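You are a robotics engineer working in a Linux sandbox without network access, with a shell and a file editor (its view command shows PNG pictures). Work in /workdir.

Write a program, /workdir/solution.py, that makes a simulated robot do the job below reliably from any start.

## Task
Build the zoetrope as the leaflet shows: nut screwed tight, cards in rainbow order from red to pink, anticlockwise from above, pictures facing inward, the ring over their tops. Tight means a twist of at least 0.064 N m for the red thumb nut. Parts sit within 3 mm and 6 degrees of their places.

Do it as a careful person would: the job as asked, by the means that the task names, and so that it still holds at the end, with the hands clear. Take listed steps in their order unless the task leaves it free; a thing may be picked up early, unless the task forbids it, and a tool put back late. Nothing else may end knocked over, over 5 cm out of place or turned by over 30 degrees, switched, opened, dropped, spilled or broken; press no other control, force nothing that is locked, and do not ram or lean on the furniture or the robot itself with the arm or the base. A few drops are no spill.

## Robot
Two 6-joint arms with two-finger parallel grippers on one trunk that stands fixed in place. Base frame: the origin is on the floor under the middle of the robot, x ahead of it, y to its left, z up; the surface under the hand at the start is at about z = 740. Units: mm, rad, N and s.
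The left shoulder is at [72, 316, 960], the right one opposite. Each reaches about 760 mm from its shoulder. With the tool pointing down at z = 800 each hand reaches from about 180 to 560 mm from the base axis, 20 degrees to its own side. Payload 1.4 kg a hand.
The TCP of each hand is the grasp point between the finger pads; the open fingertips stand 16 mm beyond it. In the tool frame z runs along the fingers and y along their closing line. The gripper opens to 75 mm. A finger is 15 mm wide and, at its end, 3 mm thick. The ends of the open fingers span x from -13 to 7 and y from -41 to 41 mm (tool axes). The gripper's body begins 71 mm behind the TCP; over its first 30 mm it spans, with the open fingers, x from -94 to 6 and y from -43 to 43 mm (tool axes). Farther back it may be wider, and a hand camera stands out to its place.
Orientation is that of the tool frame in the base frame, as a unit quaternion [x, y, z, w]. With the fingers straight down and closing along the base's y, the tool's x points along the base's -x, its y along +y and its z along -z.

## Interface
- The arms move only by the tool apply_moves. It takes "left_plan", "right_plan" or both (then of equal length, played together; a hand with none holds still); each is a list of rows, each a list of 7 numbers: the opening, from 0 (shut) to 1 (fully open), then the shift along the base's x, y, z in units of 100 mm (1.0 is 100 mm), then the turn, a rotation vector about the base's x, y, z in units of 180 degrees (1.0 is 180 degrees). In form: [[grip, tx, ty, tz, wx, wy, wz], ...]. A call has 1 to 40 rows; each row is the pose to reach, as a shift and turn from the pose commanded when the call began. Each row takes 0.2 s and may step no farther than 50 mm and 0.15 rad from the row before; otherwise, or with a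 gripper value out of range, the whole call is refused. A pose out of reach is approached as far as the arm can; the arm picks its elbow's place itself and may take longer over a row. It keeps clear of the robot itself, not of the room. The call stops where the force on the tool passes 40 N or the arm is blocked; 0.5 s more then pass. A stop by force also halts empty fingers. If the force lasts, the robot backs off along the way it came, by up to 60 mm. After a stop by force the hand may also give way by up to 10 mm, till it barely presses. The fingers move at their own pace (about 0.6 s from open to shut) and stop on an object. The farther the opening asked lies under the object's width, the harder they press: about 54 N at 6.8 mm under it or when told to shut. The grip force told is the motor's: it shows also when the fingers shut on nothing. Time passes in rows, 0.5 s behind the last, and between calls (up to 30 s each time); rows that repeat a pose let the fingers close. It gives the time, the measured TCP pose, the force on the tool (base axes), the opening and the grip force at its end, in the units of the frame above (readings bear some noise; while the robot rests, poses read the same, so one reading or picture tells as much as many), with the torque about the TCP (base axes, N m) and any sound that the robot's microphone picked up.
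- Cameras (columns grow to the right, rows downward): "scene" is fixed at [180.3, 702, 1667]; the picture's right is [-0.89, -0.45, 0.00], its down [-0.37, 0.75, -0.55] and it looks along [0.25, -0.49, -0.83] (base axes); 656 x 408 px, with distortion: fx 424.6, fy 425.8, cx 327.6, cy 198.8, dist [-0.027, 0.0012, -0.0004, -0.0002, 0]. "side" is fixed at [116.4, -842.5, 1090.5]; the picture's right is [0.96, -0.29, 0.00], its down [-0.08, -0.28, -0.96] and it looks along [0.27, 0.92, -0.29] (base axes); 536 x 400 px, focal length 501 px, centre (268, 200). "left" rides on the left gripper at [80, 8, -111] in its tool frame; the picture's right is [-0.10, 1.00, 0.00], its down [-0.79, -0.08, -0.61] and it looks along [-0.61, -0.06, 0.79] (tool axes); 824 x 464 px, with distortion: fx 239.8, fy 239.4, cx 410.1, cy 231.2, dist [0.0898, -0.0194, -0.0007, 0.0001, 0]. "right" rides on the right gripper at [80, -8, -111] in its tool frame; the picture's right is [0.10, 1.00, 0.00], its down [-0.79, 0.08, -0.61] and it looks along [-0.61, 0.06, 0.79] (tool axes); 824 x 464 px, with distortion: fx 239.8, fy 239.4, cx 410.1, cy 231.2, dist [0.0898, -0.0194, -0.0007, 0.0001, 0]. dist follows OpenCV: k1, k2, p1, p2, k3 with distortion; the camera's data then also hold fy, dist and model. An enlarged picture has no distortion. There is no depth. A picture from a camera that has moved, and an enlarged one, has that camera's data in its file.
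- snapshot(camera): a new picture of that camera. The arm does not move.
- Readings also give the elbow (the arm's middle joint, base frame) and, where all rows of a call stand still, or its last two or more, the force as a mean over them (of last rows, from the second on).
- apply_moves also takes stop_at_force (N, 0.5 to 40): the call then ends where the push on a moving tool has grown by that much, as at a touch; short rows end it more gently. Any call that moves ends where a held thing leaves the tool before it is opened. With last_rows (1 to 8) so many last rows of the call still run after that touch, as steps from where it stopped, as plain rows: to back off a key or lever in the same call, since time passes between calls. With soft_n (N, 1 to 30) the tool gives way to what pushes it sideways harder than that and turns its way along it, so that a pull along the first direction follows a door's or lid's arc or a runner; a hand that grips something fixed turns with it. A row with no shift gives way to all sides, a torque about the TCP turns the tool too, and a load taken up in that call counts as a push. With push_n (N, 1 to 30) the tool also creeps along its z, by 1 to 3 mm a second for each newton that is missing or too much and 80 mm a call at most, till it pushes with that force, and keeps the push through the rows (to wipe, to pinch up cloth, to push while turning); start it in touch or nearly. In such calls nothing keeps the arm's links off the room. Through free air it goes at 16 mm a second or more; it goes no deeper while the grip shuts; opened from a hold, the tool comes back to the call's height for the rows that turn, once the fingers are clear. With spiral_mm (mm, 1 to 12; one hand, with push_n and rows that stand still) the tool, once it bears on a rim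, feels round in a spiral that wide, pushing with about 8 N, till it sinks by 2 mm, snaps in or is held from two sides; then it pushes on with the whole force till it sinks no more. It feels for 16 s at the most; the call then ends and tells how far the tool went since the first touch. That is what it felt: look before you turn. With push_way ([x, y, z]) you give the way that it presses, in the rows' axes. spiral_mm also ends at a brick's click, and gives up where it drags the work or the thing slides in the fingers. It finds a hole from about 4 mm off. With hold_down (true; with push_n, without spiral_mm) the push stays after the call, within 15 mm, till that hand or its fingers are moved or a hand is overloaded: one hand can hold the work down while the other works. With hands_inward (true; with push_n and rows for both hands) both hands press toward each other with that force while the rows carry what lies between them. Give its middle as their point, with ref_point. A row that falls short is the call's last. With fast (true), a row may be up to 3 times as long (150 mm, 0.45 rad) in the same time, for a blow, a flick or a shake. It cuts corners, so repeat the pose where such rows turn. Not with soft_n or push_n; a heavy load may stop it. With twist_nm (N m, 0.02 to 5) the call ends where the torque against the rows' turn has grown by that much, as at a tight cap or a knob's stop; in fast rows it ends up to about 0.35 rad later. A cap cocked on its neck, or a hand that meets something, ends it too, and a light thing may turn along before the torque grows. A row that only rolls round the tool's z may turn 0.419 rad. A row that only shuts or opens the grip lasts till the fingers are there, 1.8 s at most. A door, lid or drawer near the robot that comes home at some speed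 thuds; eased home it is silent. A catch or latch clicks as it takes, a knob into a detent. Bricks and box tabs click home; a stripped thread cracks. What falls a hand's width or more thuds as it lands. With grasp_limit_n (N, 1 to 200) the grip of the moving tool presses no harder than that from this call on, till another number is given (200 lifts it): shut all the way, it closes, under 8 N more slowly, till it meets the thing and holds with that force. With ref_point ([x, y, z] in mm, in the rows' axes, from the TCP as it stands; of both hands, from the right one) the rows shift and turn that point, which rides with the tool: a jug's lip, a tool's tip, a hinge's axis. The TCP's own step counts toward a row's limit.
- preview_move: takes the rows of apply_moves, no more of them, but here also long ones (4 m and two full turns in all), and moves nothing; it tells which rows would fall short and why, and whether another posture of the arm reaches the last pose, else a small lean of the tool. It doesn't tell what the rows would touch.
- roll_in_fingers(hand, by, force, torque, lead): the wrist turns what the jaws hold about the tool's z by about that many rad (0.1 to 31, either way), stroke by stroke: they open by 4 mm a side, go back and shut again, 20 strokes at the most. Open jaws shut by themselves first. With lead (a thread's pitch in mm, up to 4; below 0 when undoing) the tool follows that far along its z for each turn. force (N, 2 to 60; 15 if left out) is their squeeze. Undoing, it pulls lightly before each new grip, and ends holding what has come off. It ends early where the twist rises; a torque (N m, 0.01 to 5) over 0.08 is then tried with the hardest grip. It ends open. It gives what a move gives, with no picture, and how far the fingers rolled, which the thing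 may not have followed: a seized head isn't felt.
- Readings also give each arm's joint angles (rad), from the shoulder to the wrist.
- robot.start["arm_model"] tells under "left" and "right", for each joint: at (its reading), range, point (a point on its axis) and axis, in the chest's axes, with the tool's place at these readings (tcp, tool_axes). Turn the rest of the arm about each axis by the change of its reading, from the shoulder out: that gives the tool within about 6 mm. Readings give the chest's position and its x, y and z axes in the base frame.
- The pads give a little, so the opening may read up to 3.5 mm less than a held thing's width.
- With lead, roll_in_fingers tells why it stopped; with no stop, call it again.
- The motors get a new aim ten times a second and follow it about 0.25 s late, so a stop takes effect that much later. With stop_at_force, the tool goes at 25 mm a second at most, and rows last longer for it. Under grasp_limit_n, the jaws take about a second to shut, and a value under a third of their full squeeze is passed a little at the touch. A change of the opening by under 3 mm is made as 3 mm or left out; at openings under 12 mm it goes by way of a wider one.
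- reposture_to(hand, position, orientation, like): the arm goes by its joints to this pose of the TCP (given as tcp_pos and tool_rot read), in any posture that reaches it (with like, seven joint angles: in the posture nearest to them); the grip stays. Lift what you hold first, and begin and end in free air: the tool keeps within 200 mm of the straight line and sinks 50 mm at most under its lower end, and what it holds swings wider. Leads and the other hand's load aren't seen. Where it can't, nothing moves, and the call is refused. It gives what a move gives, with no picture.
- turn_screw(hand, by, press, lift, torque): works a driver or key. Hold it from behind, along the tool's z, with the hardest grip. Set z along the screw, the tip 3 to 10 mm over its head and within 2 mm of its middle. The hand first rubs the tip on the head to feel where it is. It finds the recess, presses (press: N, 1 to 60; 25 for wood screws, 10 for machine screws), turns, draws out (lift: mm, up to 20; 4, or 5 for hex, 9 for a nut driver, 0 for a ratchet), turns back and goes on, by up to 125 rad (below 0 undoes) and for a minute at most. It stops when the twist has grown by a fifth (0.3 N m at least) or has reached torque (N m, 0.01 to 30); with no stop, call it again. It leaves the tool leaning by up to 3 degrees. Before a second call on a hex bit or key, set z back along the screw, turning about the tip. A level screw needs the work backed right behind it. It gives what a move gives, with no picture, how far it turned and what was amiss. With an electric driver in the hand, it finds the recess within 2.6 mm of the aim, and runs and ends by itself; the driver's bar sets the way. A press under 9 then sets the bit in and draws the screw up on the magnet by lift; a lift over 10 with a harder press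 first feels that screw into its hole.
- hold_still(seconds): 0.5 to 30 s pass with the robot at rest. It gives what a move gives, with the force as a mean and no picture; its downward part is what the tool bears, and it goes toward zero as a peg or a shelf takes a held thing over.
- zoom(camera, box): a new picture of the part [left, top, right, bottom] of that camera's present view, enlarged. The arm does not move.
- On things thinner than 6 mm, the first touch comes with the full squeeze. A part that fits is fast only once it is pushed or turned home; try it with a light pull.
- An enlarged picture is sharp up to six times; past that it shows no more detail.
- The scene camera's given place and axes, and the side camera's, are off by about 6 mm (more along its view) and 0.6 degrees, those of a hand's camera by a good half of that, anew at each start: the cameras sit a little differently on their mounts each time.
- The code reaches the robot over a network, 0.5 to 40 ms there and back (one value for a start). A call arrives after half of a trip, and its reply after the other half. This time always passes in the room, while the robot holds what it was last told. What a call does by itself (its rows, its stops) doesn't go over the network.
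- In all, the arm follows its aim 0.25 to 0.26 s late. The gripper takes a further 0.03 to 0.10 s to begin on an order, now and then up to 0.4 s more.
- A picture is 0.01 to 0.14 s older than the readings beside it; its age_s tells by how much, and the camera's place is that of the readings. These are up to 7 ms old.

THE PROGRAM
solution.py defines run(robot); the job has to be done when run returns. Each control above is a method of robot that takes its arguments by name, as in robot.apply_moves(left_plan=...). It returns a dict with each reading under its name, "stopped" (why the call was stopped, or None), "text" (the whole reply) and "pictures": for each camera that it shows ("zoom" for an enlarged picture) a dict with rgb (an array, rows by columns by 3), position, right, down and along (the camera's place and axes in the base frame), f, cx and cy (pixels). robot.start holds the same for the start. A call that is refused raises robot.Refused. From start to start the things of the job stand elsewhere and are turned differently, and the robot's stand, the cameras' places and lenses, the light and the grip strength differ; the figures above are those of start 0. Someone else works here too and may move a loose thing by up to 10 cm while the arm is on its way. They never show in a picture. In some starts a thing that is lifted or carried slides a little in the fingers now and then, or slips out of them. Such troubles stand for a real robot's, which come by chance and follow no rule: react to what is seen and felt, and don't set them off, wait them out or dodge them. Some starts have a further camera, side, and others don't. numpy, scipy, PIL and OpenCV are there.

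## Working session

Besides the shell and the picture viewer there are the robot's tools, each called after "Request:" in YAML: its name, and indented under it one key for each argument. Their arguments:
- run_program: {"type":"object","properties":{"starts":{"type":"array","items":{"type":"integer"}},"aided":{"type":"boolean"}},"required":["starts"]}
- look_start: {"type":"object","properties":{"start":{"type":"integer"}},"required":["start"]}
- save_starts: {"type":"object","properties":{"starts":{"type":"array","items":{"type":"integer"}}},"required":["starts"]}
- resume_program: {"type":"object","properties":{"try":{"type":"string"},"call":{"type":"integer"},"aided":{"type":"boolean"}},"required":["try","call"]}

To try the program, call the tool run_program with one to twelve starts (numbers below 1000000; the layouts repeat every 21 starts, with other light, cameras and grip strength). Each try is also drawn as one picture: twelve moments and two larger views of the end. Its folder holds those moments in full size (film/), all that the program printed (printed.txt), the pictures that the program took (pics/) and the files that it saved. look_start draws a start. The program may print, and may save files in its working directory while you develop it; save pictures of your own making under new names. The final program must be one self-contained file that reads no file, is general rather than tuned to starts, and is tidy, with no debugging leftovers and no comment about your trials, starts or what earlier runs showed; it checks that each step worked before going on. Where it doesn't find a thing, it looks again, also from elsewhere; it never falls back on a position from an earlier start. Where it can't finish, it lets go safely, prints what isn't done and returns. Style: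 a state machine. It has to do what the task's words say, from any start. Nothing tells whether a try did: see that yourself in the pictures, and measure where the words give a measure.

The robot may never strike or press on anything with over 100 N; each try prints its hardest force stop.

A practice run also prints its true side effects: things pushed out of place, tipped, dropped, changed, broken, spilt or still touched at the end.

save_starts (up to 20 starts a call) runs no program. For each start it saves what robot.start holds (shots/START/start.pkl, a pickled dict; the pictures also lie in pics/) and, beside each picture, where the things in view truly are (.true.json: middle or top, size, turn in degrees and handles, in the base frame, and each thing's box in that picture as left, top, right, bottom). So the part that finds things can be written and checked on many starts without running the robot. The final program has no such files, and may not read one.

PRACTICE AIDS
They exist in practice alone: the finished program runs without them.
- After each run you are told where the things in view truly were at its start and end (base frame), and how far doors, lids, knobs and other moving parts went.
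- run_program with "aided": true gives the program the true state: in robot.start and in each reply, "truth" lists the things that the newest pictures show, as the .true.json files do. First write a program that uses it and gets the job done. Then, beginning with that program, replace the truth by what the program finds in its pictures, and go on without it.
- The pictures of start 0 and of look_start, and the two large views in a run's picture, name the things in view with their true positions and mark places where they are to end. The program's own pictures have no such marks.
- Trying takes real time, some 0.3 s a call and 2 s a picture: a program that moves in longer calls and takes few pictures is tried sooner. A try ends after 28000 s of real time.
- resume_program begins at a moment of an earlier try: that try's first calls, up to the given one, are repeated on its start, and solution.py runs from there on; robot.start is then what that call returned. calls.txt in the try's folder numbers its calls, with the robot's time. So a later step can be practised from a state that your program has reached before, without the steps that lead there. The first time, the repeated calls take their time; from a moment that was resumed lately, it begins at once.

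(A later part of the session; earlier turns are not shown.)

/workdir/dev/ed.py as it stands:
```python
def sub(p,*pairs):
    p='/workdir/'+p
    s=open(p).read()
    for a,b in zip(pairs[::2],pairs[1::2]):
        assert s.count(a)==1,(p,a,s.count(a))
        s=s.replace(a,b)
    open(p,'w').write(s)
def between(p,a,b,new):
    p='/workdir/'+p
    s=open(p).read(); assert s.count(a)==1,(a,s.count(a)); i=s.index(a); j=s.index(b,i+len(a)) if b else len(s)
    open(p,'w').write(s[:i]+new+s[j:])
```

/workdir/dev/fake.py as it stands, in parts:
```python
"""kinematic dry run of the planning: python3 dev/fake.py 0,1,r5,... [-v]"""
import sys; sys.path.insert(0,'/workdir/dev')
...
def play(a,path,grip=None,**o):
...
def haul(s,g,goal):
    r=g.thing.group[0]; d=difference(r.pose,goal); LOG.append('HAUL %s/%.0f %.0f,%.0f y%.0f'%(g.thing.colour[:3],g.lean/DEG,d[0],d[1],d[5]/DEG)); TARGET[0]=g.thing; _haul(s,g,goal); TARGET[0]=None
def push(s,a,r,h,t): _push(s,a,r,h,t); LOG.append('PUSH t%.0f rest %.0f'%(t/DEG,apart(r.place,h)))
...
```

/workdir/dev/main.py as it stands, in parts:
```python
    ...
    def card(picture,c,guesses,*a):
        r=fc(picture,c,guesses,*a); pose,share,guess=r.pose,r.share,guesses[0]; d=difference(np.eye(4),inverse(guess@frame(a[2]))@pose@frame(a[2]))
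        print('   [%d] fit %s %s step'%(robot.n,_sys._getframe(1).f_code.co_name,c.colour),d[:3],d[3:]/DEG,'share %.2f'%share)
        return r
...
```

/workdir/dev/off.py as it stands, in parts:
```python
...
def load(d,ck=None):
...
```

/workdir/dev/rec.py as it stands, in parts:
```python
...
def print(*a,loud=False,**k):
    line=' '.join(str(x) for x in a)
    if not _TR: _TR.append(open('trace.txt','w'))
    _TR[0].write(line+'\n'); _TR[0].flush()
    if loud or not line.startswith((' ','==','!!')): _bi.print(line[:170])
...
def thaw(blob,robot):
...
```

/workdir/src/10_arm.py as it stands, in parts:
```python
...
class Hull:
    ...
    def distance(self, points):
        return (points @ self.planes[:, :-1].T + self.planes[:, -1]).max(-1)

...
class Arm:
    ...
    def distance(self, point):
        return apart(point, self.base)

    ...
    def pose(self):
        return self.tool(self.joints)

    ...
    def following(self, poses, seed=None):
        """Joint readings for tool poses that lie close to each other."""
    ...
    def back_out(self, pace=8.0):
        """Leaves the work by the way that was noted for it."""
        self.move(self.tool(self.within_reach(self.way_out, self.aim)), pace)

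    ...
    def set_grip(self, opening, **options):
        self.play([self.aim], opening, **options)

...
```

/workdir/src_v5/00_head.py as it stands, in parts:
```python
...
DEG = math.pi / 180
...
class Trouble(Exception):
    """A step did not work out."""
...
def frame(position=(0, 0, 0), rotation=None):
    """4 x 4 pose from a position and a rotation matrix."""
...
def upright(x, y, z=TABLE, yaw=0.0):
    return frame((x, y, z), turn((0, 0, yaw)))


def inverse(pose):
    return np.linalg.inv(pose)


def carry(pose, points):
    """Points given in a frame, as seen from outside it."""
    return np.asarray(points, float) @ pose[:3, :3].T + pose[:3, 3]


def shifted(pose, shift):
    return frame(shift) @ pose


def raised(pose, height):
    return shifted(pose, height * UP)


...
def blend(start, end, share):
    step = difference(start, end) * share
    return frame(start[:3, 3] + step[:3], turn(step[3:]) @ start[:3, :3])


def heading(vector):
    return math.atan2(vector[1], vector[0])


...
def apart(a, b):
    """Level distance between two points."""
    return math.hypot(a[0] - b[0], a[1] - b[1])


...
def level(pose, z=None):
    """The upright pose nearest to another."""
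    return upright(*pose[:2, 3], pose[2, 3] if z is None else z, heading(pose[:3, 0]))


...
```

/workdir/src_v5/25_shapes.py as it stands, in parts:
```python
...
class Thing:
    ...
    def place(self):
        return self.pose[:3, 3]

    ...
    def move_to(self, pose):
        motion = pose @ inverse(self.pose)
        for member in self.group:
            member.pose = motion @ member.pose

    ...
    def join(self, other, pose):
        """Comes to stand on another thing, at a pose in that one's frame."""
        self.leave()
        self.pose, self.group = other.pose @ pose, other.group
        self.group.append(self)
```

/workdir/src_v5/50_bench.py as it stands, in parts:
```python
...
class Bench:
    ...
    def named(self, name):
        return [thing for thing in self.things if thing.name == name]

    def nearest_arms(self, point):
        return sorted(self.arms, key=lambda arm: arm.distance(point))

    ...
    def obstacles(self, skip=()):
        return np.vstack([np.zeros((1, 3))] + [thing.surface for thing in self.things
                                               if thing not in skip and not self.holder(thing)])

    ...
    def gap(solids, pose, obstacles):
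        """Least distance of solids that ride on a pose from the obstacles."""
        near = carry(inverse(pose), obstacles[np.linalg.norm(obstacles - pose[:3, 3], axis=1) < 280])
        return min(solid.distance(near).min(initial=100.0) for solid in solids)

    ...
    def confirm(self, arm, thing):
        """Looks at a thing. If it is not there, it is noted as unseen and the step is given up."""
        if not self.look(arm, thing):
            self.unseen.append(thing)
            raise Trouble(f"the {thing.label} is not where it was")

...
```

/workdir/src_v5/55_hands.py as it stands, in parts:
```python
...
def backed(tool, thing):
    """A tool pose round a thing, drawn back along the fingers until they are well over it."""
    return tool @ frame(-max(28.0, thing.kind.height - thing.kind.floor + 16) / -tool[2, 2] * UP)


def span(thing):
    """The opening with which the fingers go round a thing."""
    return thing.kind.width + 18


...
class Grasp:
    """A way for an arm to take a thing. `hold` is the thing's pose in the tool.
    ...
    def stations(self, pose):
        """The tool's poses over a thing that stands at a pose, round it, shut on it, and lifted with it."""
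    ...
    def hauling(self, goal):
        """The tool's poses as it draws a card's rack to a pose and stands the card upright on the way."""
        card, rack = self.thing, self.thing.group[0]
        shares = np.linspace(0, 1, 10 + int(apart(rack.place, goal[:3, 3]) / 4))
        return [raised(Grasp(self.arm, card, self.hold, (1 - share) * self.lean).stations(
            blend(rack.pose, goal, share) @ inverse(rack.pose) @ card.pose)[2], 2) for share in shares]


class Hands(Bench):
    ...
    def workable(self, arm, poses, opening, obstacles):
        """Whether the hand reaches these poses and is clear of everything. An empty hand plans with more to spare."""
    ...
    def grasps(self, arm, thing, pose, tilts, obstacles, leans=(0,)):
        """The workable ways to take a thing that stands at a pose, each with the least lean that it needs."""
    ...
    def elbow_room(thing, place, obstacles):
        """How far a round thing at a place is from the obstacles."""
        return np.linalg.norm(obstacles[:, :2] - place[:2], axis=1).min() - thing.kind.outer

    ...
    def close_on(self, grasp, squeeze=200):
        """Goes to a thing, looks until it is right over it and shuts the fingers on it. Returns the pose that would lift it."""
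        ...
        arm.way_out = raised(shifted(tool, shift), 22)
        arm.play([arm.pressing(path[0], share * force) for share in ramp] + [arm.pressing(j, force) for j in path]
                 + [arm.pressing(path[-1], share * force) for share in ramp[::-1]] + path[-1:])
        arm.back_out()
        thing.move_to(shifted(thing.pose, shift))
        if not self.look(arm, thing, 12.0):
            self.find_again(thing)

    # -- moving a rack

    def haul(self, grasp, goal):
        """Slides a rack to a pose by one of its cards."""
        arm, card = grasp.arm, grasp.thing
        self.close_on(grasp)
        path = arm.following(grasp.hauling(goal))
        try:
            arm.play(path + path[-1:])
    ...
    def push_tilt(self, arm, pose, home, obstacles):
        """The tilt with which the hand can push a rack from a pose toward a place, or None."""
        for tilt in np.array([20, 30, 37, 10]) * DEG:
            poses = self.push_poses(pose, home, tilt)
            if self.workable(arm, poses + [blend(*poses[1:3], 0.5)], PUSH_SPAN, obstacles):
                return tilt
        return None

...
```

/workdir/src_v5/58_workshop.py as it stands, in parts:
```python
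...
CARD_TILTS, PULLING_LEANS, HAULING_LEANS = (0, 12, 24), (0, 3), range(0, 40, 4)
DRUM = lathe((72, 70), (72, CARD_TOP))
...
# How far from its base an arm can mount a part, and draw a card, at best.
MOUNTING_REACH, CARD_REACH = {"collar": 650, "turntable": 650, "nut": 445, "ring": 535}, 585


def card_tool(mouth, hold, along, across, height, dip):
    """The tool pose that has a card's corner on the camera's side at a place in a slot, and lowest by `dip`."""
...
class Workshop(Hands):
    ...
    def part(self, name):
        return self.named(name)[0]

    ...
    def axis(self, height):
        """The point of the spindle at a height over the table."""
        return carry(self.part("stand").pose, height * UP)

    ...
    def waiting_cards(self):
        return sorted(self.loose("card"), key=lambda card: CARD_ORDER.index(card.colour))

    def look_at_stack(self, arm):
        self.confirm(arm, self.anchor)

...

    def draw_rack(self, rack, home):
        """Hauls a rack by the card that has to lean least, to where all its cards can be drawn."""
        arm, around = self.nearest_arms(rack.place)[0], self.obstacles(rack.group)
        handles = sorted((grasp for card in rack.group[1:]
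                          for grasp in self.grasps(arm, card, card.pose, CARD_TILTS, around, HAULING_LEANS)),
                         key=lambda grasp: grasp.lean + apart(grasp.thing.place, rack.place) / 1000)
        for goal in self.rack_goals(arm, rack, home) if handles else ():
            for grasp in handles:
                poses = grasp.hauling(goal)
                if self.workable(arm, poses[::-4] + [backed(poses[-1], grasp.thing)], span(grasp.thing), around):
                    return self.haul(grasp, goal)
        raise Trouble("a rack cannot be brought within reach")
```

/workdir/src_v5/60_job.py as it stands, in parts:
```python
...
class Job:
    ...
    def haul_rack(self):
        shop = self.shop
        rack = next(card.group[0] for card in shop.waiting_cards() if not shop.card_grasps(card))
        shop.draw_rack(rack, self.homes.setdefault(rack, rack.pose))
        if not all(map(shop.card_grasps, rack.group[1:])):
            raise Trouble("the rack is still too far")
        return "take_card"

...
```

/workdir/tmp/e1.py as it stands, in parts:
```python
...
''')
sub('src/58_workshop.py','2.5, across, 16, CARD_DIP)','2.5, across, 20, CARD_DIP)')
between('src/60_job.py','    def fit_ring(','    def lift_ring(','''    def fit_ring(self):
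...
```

```bash
cd /workdir && cat tmp/f_a.txt; cat > tmp/g3.py <<'EOF'
import sys; sys.path.insert(0,'/workdir/dev')
from off import *
s=thaw(pickle.load(open('tmp/shop11.pkl','rb')),None); arm=s.arms[0]; rack=max(s.named('rack'),key=lambda r:r.place[0]); home=rack.pose
cards = [card for card in s.waiting_cards() if card in rack.group]
now, later = s.obstacles(rack.group), np.vstack([s.obstacles([rack] + s.named("card")), DRUM + s.axis(0)])
toward = np.sign(carry(inverse(home), arm.base)[1])
outward = (rack.place - arm.base) * (8, 8, 0) / arm.distance(rack.place)
print([c.colour for c in cards],home[:3,0])
for along in(-40,0,20,40):
  for yaw in (0,-7,-14,-21,-28):
    row=[]
    for across in range(72,160,12):
        goal = home @ upright(0, 0, 0, yaw * DEG) @ frame((along, toward * across, 0))
        poses = [shifted(goal, outward) @ inverse(rack.pose) @ card.pose for card in cards]
        if not all(arm.distance(pose[:3, 3]) < CARD_REACH for pose in poses): row.append('  far '); continue
        if not all(s.gap(rack.kind.solids, blend(rack.pose, goal, share), now) > 8 for share in np.linspace(1, 0.2, 5)): row.append('  gap '); continue
        g=''.join(c.colour[0] if any(s.grasps(arm,c,p,CARD_TILTS,now if c is cards[0] else later,PULLING_LEANS[-1:])) else '-' for c,p in zip(cards,poses))
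        row.append(g+('P ' if s.push_tilt(arm,goal,home[:3,3],later) is not None else '  '))
    print('along %4d yaw %4d'%(along,yaw),'|'.join(row),flush=True)
EOF
python3 tmp/g3.py
```

```text
stan 472,174 | coll 530,41 | coll 585,222 | turn 709,27 | ring 510,-320 | nut 743,-104 | rack 457,394 y92 | rack 688,274 y111
['teal', 'green', 'purple', 'orange'] [-0.36  0.93  0.  ]
along  -40 yaw    0   far |  far |  far |  far |  far |  far |  far |  gap 
along  -40 yaw   -7   far |  far |  far |  far |-gp-  |-gp-  |-g--  |  gap 
along  -40 yaw  -14   far |  far |----  |----  |-gp-  |-gp-  |  gap |  gap 
along  -40 yaw  -21   far |----  |----  |----  |----  |  gap |  gap |  gap 
along  -40 yaw  -28 ----  |----  |----  |----  |  gap |  gap |  gap |  gap 
along    0 yaw    0   far |  far |  far |  far |-gpo  |  gap |  gap |  gap 
along    0 yaw   -7   far |  far |  far |-gp-  |-gpo  |-gpo  |tgp-  |  gap 
along    0 yaw  -14   far |----  |----  |----  |-gp-  |-gpo  |  gap |  gap 
along    0 yaw  -21 ----  |----  |----  |----  |----  |  gap |  gap |  gap 
along    0 yaw  -28 ----P |----P |----P |----P |  gap |  gap |  gap |  gap 
along   20 yaw    0   far |  far |  far |-gp-  |-gpo  |  gap |  gap |  gap 
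along   20 yaw   -7   far |  far |----  |-gp-  |-gpo  |-gpo  |  gap |  gap 
along   20 yaw  -14   far |----  |----  |----  |-gpo  |tgpo  |  gap |  gap 
along   20 yaw  -21 ----P |----P |----P |----  |----  |  gap |  gap |  gap 
along   20 yaw  -28   far |----P |----P |----P |  gap |  gap |  gap |  gap 
along   40 yaw    0   far |  far |-gp-  |-gpo  |  gap |  gap |  gap |  gap 
along   40 yaw   -7   far |----  |----  |-gp-  |-gpo  |tgpo  |  gap |  gap 
along   40 yaw  -14 ----P |----P |----  |----  |-gpo  |tgpo  |  gap |  gap 
along   40 yaw  -21 ----P |----P |----P |----P |----P |  gap |  gap |  gap 
along   40 yaw  -28   far |----P |----P |----P |----P |  gap |  gap |  gap 
```

```bash
cd /workdir && cat tmp/f_a.txt; sed -e 's/for yaw in (0,-7,-14,-21,-28)/for yaw in (7,14,21,28)/; s/range(72,160,12)/range(48,136,12)/; s/CARD_REACH/650/; s/CARD_TILTS/(0,12,24,36)/' tmp/g3.py > tmp/g4.py; python3 tmp/g4.py
```

```text
stan 472,174 | coll 530,41 | coll 585,222 | turn 709,27 | ring 510,-320 | nut 743,-104 | rack 457,394 y92 | rack 688,274 y111
11 FAILED 96s cpu, 128 calls 331s: Lsta>468,154 Lcolt20 DRAG turntable 30 t55 Lturt52>570,25 Lturt30 Lcolt20 DRAG nut 75 t60 Rnutt38>465,-20 Lnut
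      haul_rack: a rack cannot be brought within reach
['teal', 'green', 'purple', 'orange'] [-0.36  0.93  0.  ]
along  -40 yaw    7   far |  far |  far |  far |-gp-  |-gp-  |-gpo  |-g--  
along  -40 yaw   14   far |  far |  far |  far |  far |  far |  far |-g-o  
along  -40 yaw   21   far |  far |  far |  far |  far |  far |  far |  far 
along  -40 yaw   28   far |  far |  far |  far |  far |  far |  far |  far 
along    0 yaw    7   far |-gp-  |-gp-  |-gp-  |-gpo  |-gpo  |-gpo  |  gap 
along    0 yaw   14   far |  far |  far |-gp-  |-gpo  |-gpo  |  gap |  gap 
along    0 yaw   21   far |  far |  far |  far |  far |-gpo  |  gap |  gap 
along    0 yaw   28   far |  far |  far |  far |  far |  far |  far |  far 
along   20 yaw    7 -g--  |-gp-  |-gp-  |-gpo  |-gpo  |-gpo  |  gap |  gap 
along   20 yaw   14   far |-gp-  |-gpo  |-gpo  |-gpo  |  gap |  gap |  gap 
along   20 yaw   21   far |  far |-gpo  |-gpo  |  gap |  gap |  gap |  gap 
along   20 yaw   28   far |  far |  far |  far |  far |  gap |  gap |  gap 
along   40 yaw    7 -gp-  |-gp-  |-gpo  |-gpo  |-gpo  |  gap |  gap |  gap 
along   40 yaw   14 -gp-  |-gpo  |-gpo  |-gpo  |  gap |  gap |  gap |  gap 
along   40 yaw   21 -gp-  |-gpo  |-gpo  |  gap |  gap |  gap |  gap |  gap 
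along   40 yaw   28   far |  far |  gap |  gap |  gap |  gap |  gap |  gap 
```

```bash
cd /workdir && grep -n -A14 "push(" runs/041_start38/trace.txt | cut -c1-170 | head -60; grep -n -B1 -A6 "haul(" runs/041_start38/trace.txt | cut -c1-170; sed -n '/def push_poses/,$p' src_v4/55_hands.py | head -24
```

```text
475: [616 t=826] push(left, rack, [664.74 442.18 740.  ], 0.52)
476-   [620] fit look rack step [-0.56 -1.35 -0.92] [ 0.18  0.27 -0.23] share 0.55 at [564.32 365.59 739.08]
477-   [625] fit look rack step [-18.09   2.52  -0.2 ] [ 0.46  0.15 -0.34] share 1.00 at [673.32 399.14 739.8 ]
478-!! TROUBLE at call 625
479-return_rack: the rack is not back in its place
480-== checkpoint 627 t=846 next: return_rack (cpu 0)
481: [627 t=846] push(left, rack, [664.74 442.18 740.  ], 0.52)
482-   [630] fit look rack step [-2.51  0.72 -1.53] [ 0.51  0.06 -0.11] share 1.00 at [673.22 396.53 738.47]
483-   [635] fit look rack step [ 0.28  2.52 -1.03] [ 0.48  0.02 -0.08] share 1.00 at [673.54 397.51 738.97]
484-!! TROUBLE at call 635
485-return_rack: the rack is not back in its place
486- [637 t=855] find_again(nut)
487-   [641] fit look nut step [-2.77 -0.16  0.49] [-0.04 -0.07 -0.  ] share 0.80 at [408.42 111.3  844.99]
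488- [641 t=861] find_again(ring)
489-   [646] fit look ring step [ 1.63 -0.64 -2.83] [-0.2  -0.12  0.  ] share 0.92 at [ 524.38 -315.46  737.17]
490-== checkpoint 646 t=870 next: return_rack (cpu 1)
491: [646 t=870] push(left, rack, [664.74 442.18 740.  ], 0.52)
492-   [651] fit look rack step [ 0.3   0.23 -1.75] [ 0.45 -0.   -0.03] share 1.00 at [673.24 397.75 738.25]
493-   [656] fit look rack step [-0.17  1.74 -0.83] [ 0.45  0.05 -0.07] share 1.00 at [674.04 398.27 739.17]
494-!! TROUBLE at call 656
495-return_rack: the rack is not back in its place
496-== checkpoint 658 t=887 next: return_rack (cpu 0)
497: [658 t=887] push(left, rack, [664.74 442.18 740.  ], 0.52)
498-   [661] fit look rack step [-0.09  0.41 -1.06] [ 0.48  0.07 -0.06] share 1.00 at [673.66 398.08 738.94]
499-   [666] fit look rack step [-0.84  1.88 -1.15] [ 0.5   0.03 -0.11] share 1.00 at [673.94 397.7  738.85]
500-!! TROUBLE at call 666
501-return_rack: the rack is not back in its place
502-== checkpoint 668 t=897 next: return_rack (cpu 0)
503: [668 t=897] push(left, rack, [664.74 442.18 740.  ], 0.52)
504-   [671] fit look rack step [-0.18 -0.09 -1.57] [ 0.47  0.06 -0.03] share 1.00 at [674.07 397.54 738.43]
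505-   [676] fit look rack step [-0.28  1.8  -1.17] [ 0.47  0.07 -0.01] share 1.00 at [673.93 397.54 738.83]
506-!! TROUBLE at call 676
507-return_rack: the rack is not back in its place
508-== checkpoint 678 t=906 next: return_rack (cpu 0)
509: [678 t=906] push(left, rack, [664.74 442.18 740.  ], 0.52)
510-   [681] fit look rack step [-0.88 -0.15 -1.35] [ 0.47  0.07 -0.13] share 1.00 at [674.29 396.72 738.65]
511-   [686] fit look rack step [ 1.59  0.95 -1.15] [0.48 0.03 0.21] share 1.00 at [674.42 398.7  738.85]
512-!! TROUBLE at call 686
513-return_rack: the rack is not back in its place
514-== checkpoint 688 t=916 next: return_rack (cpu 0)
515: [688 t=916] push(left, rack, [664.74 442.18 740.  ], 0.52)
516-   [691] fit look rack step [ 0.21  0.48 -1.29] [ 0.48  0.03 -0.01] share 1.00 at [673.9  398.79 738.71]
517-   [696] fit look rack step [ 0.16  1.42 -0.8 ] [ 0.51  0.06 -0.06] share 1.00 at [673.96 399.26 739.2 ]
518-!! TROUBLE at call 696
519-return_rack: the rack is not back in its place
520-== checkpoint 698 t=926 next: return_rack (cpu 0)
521: [698 t=926] push(left, rack, [664.74 442.18 740.  ], 0.52)
522-   [701] fit look rack step [-0.41 -0.06 -1.67] [0.49 0.02 0.05] share 1.00 at [674.11 398.87 738.33]
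523-   [706] fit look rack step [-1.75  1.3  -0.87] [ 0.46  0.03 -0.19] share 1.00 at [674.53 397.42 739.13]
524-!! TROUBLE at call 706
525-return_rack: the rack is not back in its place
526-Not done: the step 'return_rack' and those after it.
168-== checkpoint 287 t=434 next: haul_rack (cpu 0)
169: [287 t=434] haul(left orange card tilt24 lean28, pose)
170-   [290] fit look rack step [ 2.62 -4.08 -0.03] [-0.   -0.01  0.44] share 0.93 at [667.45 446.2  739.97]
171-   [291] fit standing_card orange step [-1.99  0.24 -1.1 ] [-1.62 -0.38  0.01] share 1.00
172-   [304] fit look rack step [ 2.19 -1.65  1.12] [ 0.03  0.01 -0.12] share 1.00 at [563.07 368.61 741.12]
173-== checkpoint 304 t=473 next: take_card (cpu 7)
174- [304 t=473] pick(left blue card tilt12 lean0)
175-   [307] fit look rack step [ 4.28 -1.25 -1.08] [0.03 0.13 0.19] share 1.00 at [456.65 472.97 738.92]
    def push_poses(pose, home, tilt):
        """The tool's poses as its open fingertips come down behind a rack, push it toward a place and leave it."""
        along, across, _ = carry(inverse(pose), home)
        way, shift = np.sign(across), np.array([np.clip(along, -abs(across) / 5, abs(across) / 5), across, 0])
        touch, back = np.array([0, -way * PUSH_BEHIND, PUSH_HEIGHT]), np.array([0, -way * 8, 0])
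        places = [touch + back + 30 * UP, touch + back, touch + shift, touch + shift + back + 30 * UP]
        return [pose @ frame(place, tool_axes(way * math.pi / 2, tilt)) for place in places]

    def push_tilt(self, arm, pose, home, obstacles):
        """The tilt with which the hand can push a rack from a pose toward a place, or None."""
        for tilt in np.array([20, 30, 37, 10]) * DEG:
            poses = self.push_poses(pose, home, tilt)
            if self.workable(arm, poses + [blend(*poses[1:3], 0.5)], PUSH_SPAN, obstacles):
                return tilt
        return None

    def push(self, arm, rack, home, tilt):
        self.travel(arm, self.push_poses(rack.pose, home, tilt)[0], PUSH_SPAN)
        self.confirm(arm, rack)
        arm.way_out, start, end, clear = self.push_poses(rack.pose, home, tilt)
        arm.steer(arm.way_out)
        arm.steer(start)
        if arm.held_up > 6:
            raise Trouble("the fingers came down on something at the rack")
```

```bash
cd /workdir && python3 - <<'EOF'
import sys; sys.path.insert(0,'/workdir/dev')
from ed import *
sub('src/58_workshop.py','''    def draw_rack(self, rack, home):
        """Hauls a rack by the card that has to lean least, to where all its cards can be drawn."""
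''','''    def draw_rack(self, rack, home):
        """Hauls a rack by the card that has to lean least, to where all its cards can be drawn. Tells whether it could."""
''','''                    return self.haul(grasp, goal)
        raise Trouble("a rack cannot be brought within reach")
''','''                    self.haul(grasp, goal)
                    return True
        return False

    def make_room(self, rack):
        """Slides the stack away from a rack, by the turntable's hub."""
        turntable, around, arm = self.part("turntable"), self.obstacles(self.stack), self.nearest_arms(rack.place)[0]
        places = [place for place in self.places(70, 2) if arm.distance(place) < SERVING_REACH
                  and apart(place, turntable.place) < 120 and apart(place, rack.place) > apart(turntable.place, rack.place) + 15]
        grasps = list(self.grasps(arm, turntable, level(turntable.pose), (0, 10), around))
        for place, grasp in itertools.product(sorted(places, key=lambda place: -apart(place, rack.place)), grasps):
            shift = (place - turntable.place) * (1, 1, 0)
            poses = grasp.stations(shifted(level(turntable.pose), shift))
            if (all(self.elbow_room(turntable, turntable.place + share * shift, around) > 50 * share for share in (0.3, 0.6, 1))
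                    and self.workable(arm, poses, grasp.opening, around)):
                return self.slide(grasp, [shifted(grasp.stations(turntable.pose)[2], share * shift)
                                          for share in np.linspace(0, 1, 30)])
        raise Trouble("a rack cannot be brought within reach")
''',
'''MOUNTING_REACH, CARD_REACH = {"collar": 650, "turntable": 650, "nut": 445, "ring": 535}, 585
''','''MOUNTING_REACH, CARD_REACH = {"collar": 650, "turntable": 650, "nut": 445, "ring": 535}, 585
# How far from an arm's base the stack may stand for it to put the cards in.
SERVING_REACH = 470
''')
EOF
grep -n "def haul" -A16 src/55_hands.py; grep -n "def spin_by" -A16 src/60_job.py
```

```text
67:    def hauling(self, goal):
68-        """The tool's poses as it draws a card's rack to a pose and stands the card upright on the way."""
69-        card, rack = self.thing, self.thing.group[0]
70-        shares = np.linspace(0, 1, 10 + int(apart(rack.place, goal[:3, 3]) / 4))
71-        return [raised(Grasp(self.arm, card, self.hold, (1 - share) * self.lean).stations(
72-            blend(rack.pose, goal, share) @ inverse(rack.pose) @ card.pose)[2], 2) for share in shares]
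73-
74-
75-class Hands(Bench):
76-    """What the hands do with the things."""
77-
78-    # -- choosing
79-
80-    def workable(self, arm, poses, opening, obstacles):
81-        """Whether the hand reaches these poses and is clear of everything. An empty hand plans with more to spare."""
82-        reach, roll, headroom, gap = (2, 1 * DEG, -3, 1) if arm.load else (9, 6 * DEG, 2, 5)
83-        solids, joints = hand_solids(round(opening)), None
--
237:    def haul(self, grasp, goal):
238-        """Slides a rack to a pose by one of its cards."""
239-        arm, card = grasp.arm, grasp.thing
240-        self.close_on(grasp)
241-        path = arm.following(grasp.hauling(goal))
242-        try:
243-            arm.play(path + path[-1:])
244-        finally:
245-            card.move_to(level(arm.pose @ grasp.hold, card.place[2]))
246-            arm.way_out = backed(arm.pose, card)
247-        arm.set_grip(span(card))
248-        arm.back_out()
249-        self.confirm(arm, card.group[0])
250-
251-    @staticmethod
252-    def push_poses(pose, home, tilt):
253-        """The tool's poses as its open fingertips come down behind a rack, push it toward a place and leave it."""
454:    def spin_by(self, grasp, spin):
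455-        shop, arm, card, turntable = self.shop, grasp.arm, grasp.thing, self.shop.part("turntable")
456-        shop.close_on(grasp, 20)
457-        axis, arm.way_out = level(turntable.pose), None
458-        try:
459-            arm.swivel(axis, inverse(arm.aimed) @ axis, 0, spin, 0.07)
460-        finally:
461-            done = heading((arm.pose @ grasp.hold)[:3, 0]) - heading(card.pose[:3, 0])
462-            turntable.move_to(turntable.pose @ upright(0, 0, 0, done))
463-            arm.way_out = backed(arm.pose, card)
464-        arm.set_grip(span(card) - 4)
465-        arm.back_out()
466-        shop.look_at_stack(arm)
467-
468-    # -- racks that are too far
469-
470-    def haul_rack(self):
```

```bash
cd /workdir && python3 - <<'EOF'
import sys; sys.path.insert(0,'/workdir/dev')
from ed import *
between('src/58_workshop.py','    def make_room(self, rack):',None,'''    def make_room(self, rack):
        """Hauls the stack away from a rack, by the turntable's hub."""
        stand, turntable, arm = self.part("stand"), self.part("turntable"), self.nearest_arms(rack.place)[0]
        around = self.obstacles([thing for thing in self.stack if not thing.colour])
        grasps = list(self.grasps(arm, turntable, turntable.resting, (0, 10), around))
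        places = [place for place in self.places(70, 2) if arm.distance(place) < SERVING_REACH
                  and apart(place, stand.place) < 120 and apart(place, rack.place) > apart(stand.place, rack.place) + 15
                  and all(self.elbow_room(turntable, place + share * (stand.place - place), around) > 50 - 60 * share
                          for share in (0, 0.3, 0.6))]
        for place, grasp in itertools.product(sorted(places, key=lambda place: -apart(place, rack.place)), grasps):
            goal = upright(*place, heading(stand.pose[:3, 0]))
            if self.can_haul(grasp, goal, around):
                self.haul(grasp, goal)
                return self.look_at_stack(arm)
        raise Trouble("a rack cannot be brought within reach")
''')
between('src/58_workshop.py','''                poses = grasp.hauling(goal)
''','''                    return True''','''                if self.can_haul(grasp, goal, around):
                    self.haul(grasp, goal)
                    self.confirm(arm, rack)
''')
between('src/55_hands.py','    # -- moving a rack','    @staticmethod\n    def push_poses','''    # -- hauling and pushing

    def can_haul(self, grasp, goal, obstacles):
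        poses = grasp.hauling(goal)
        return self.workable(grasp.arm, poses[::-4] + [backed(poses[-1], grasp.thing)], span(grasp.thing), obstacles)

    def haul(self, grasp, goal):
        """Slides a rack or the stand to a pose by something that stands on it."""
        arm, handle = grasp.arm, grasp.thing
        self.close_on(grasp)
        path = arm.following(grasp.hauling(goal))
        try:
            arm.play(path + path[-1:])
        finally:
            handle.move_to(level(arm.pose @ grasp.hold, handle.place[2]))
            arm.way_out = backed(arm.pose, handle)
        arm.set_grip(span(handle))
        arm.back_out()

''')
between('src/55_hands.py','    def hauling(self, goal):','\n\nclass Hands','''    def hauling(self, goal):
        """The tool's poses as it draws what the thing stands on to a pose, and takes the lean out on the way."""
        handle, base = self.thing, self.thing.group[0]
        shares = np.linspace(0, 1, 10 + int(apart(base.place, goal[:3, 3]) / 4))
        return [raised(Grasp(self.arm, handle, self.hold, (1 - share) * self.lean).stations(
            blend(base.pose, goal, share) @ inverse(base.pose) @ handle.pose)[2], 2) for share in shares]
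''')
sub('src/60_job.py','''        shop.draw_rack(rack, self.homes.setdefault(rack, rack.pose))
        if not all(map(shop.card_grasps, rack.group[1:])):
''','''        if not shop.draw_rack(rack, self.homes.setdefault(rack, rack.pose)):
            shop.make_room(rack)
        elif not all(map(shop.card_grasps, rack.group[1:])):
''')
sub('dev/fake.py',"g.thing.colour[:3],g.lean/DEG,d[0]","(g.thing.colour or g.thing.name)[:3],g.lean/DEG,d[0]")
EOF
(timeout 560 python3 -u dev/fake.py 11 -f > tmp/f_f.txt 2>&1 &
timeout 560 python3 -u dev/fake.py 11  > tmp/f_g.txt 2>&1; wait); cat tmp/f_f.txt tmp/f_g.txt | cut -c1-360
nohup python3 -u dev/fake.py $(python3 -c "print(','.join('r%d'%i for i in range(40)))") -f > tmp/f_r.txt 2>&1 &
```

```text
11 OK 124s cpu, 322 calls 853s: Lsta>468,154 Lcolt20 DRAG turntable 30 t60 Lturt52>570,25 Lturt30 Lcolt20 DRAG nut 60 t55 Rnutt44>465,-5 Lnut HAUL tur/0 0,-84 y0 HAUL pur/24 -132,-6 y-14 Lblu Lteat24/3 Lgret24/3 SPIN -75 Lyelt24 Lpurt12 Lpin Lred SPIN -30 Lora/3 PUSH t30 rest 10 Rrin>495,-110 Lrint30>585,505 Lrin
11 OK 123s cpu, 322 calls 849s: Lsta>468,154 Lcolt20 DRAG turntable 30 t55 Lturt52>570,25 Lturt30 Lcolt20 DRAG nut 75 t60 Rnutt38>465,-20 Lnut HAUL tur/0 0,-84 y-0 HAUL gre/20 -125,-15 y-14 Lblu Lteat24/3 Lgret24/3 SPIN -75 Lyelt24 Lpurt12 Lpin Lred SPIN -30 Lora/3 PUSH t30 rest 0 Rrin>495,-110 Lrint30>585,490 Lrin
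```

```bash
cd /workdir && pgrep -af fake.py; cat tmp/f_r.txt | tail -60; wc -l src/*.py
```

```text
   127 src/00_head.py
   350 src/10_arm.py
   258 src/20_picture.py
   151 src/25_shapes.py
   199 src/30_chart.py
   139 src/40_calibration.py
   268 src/50_bench.py
   283 src/55_hands.py
   254 src/58_workshop.py
   568 src/60_job.py
  2597 total
```

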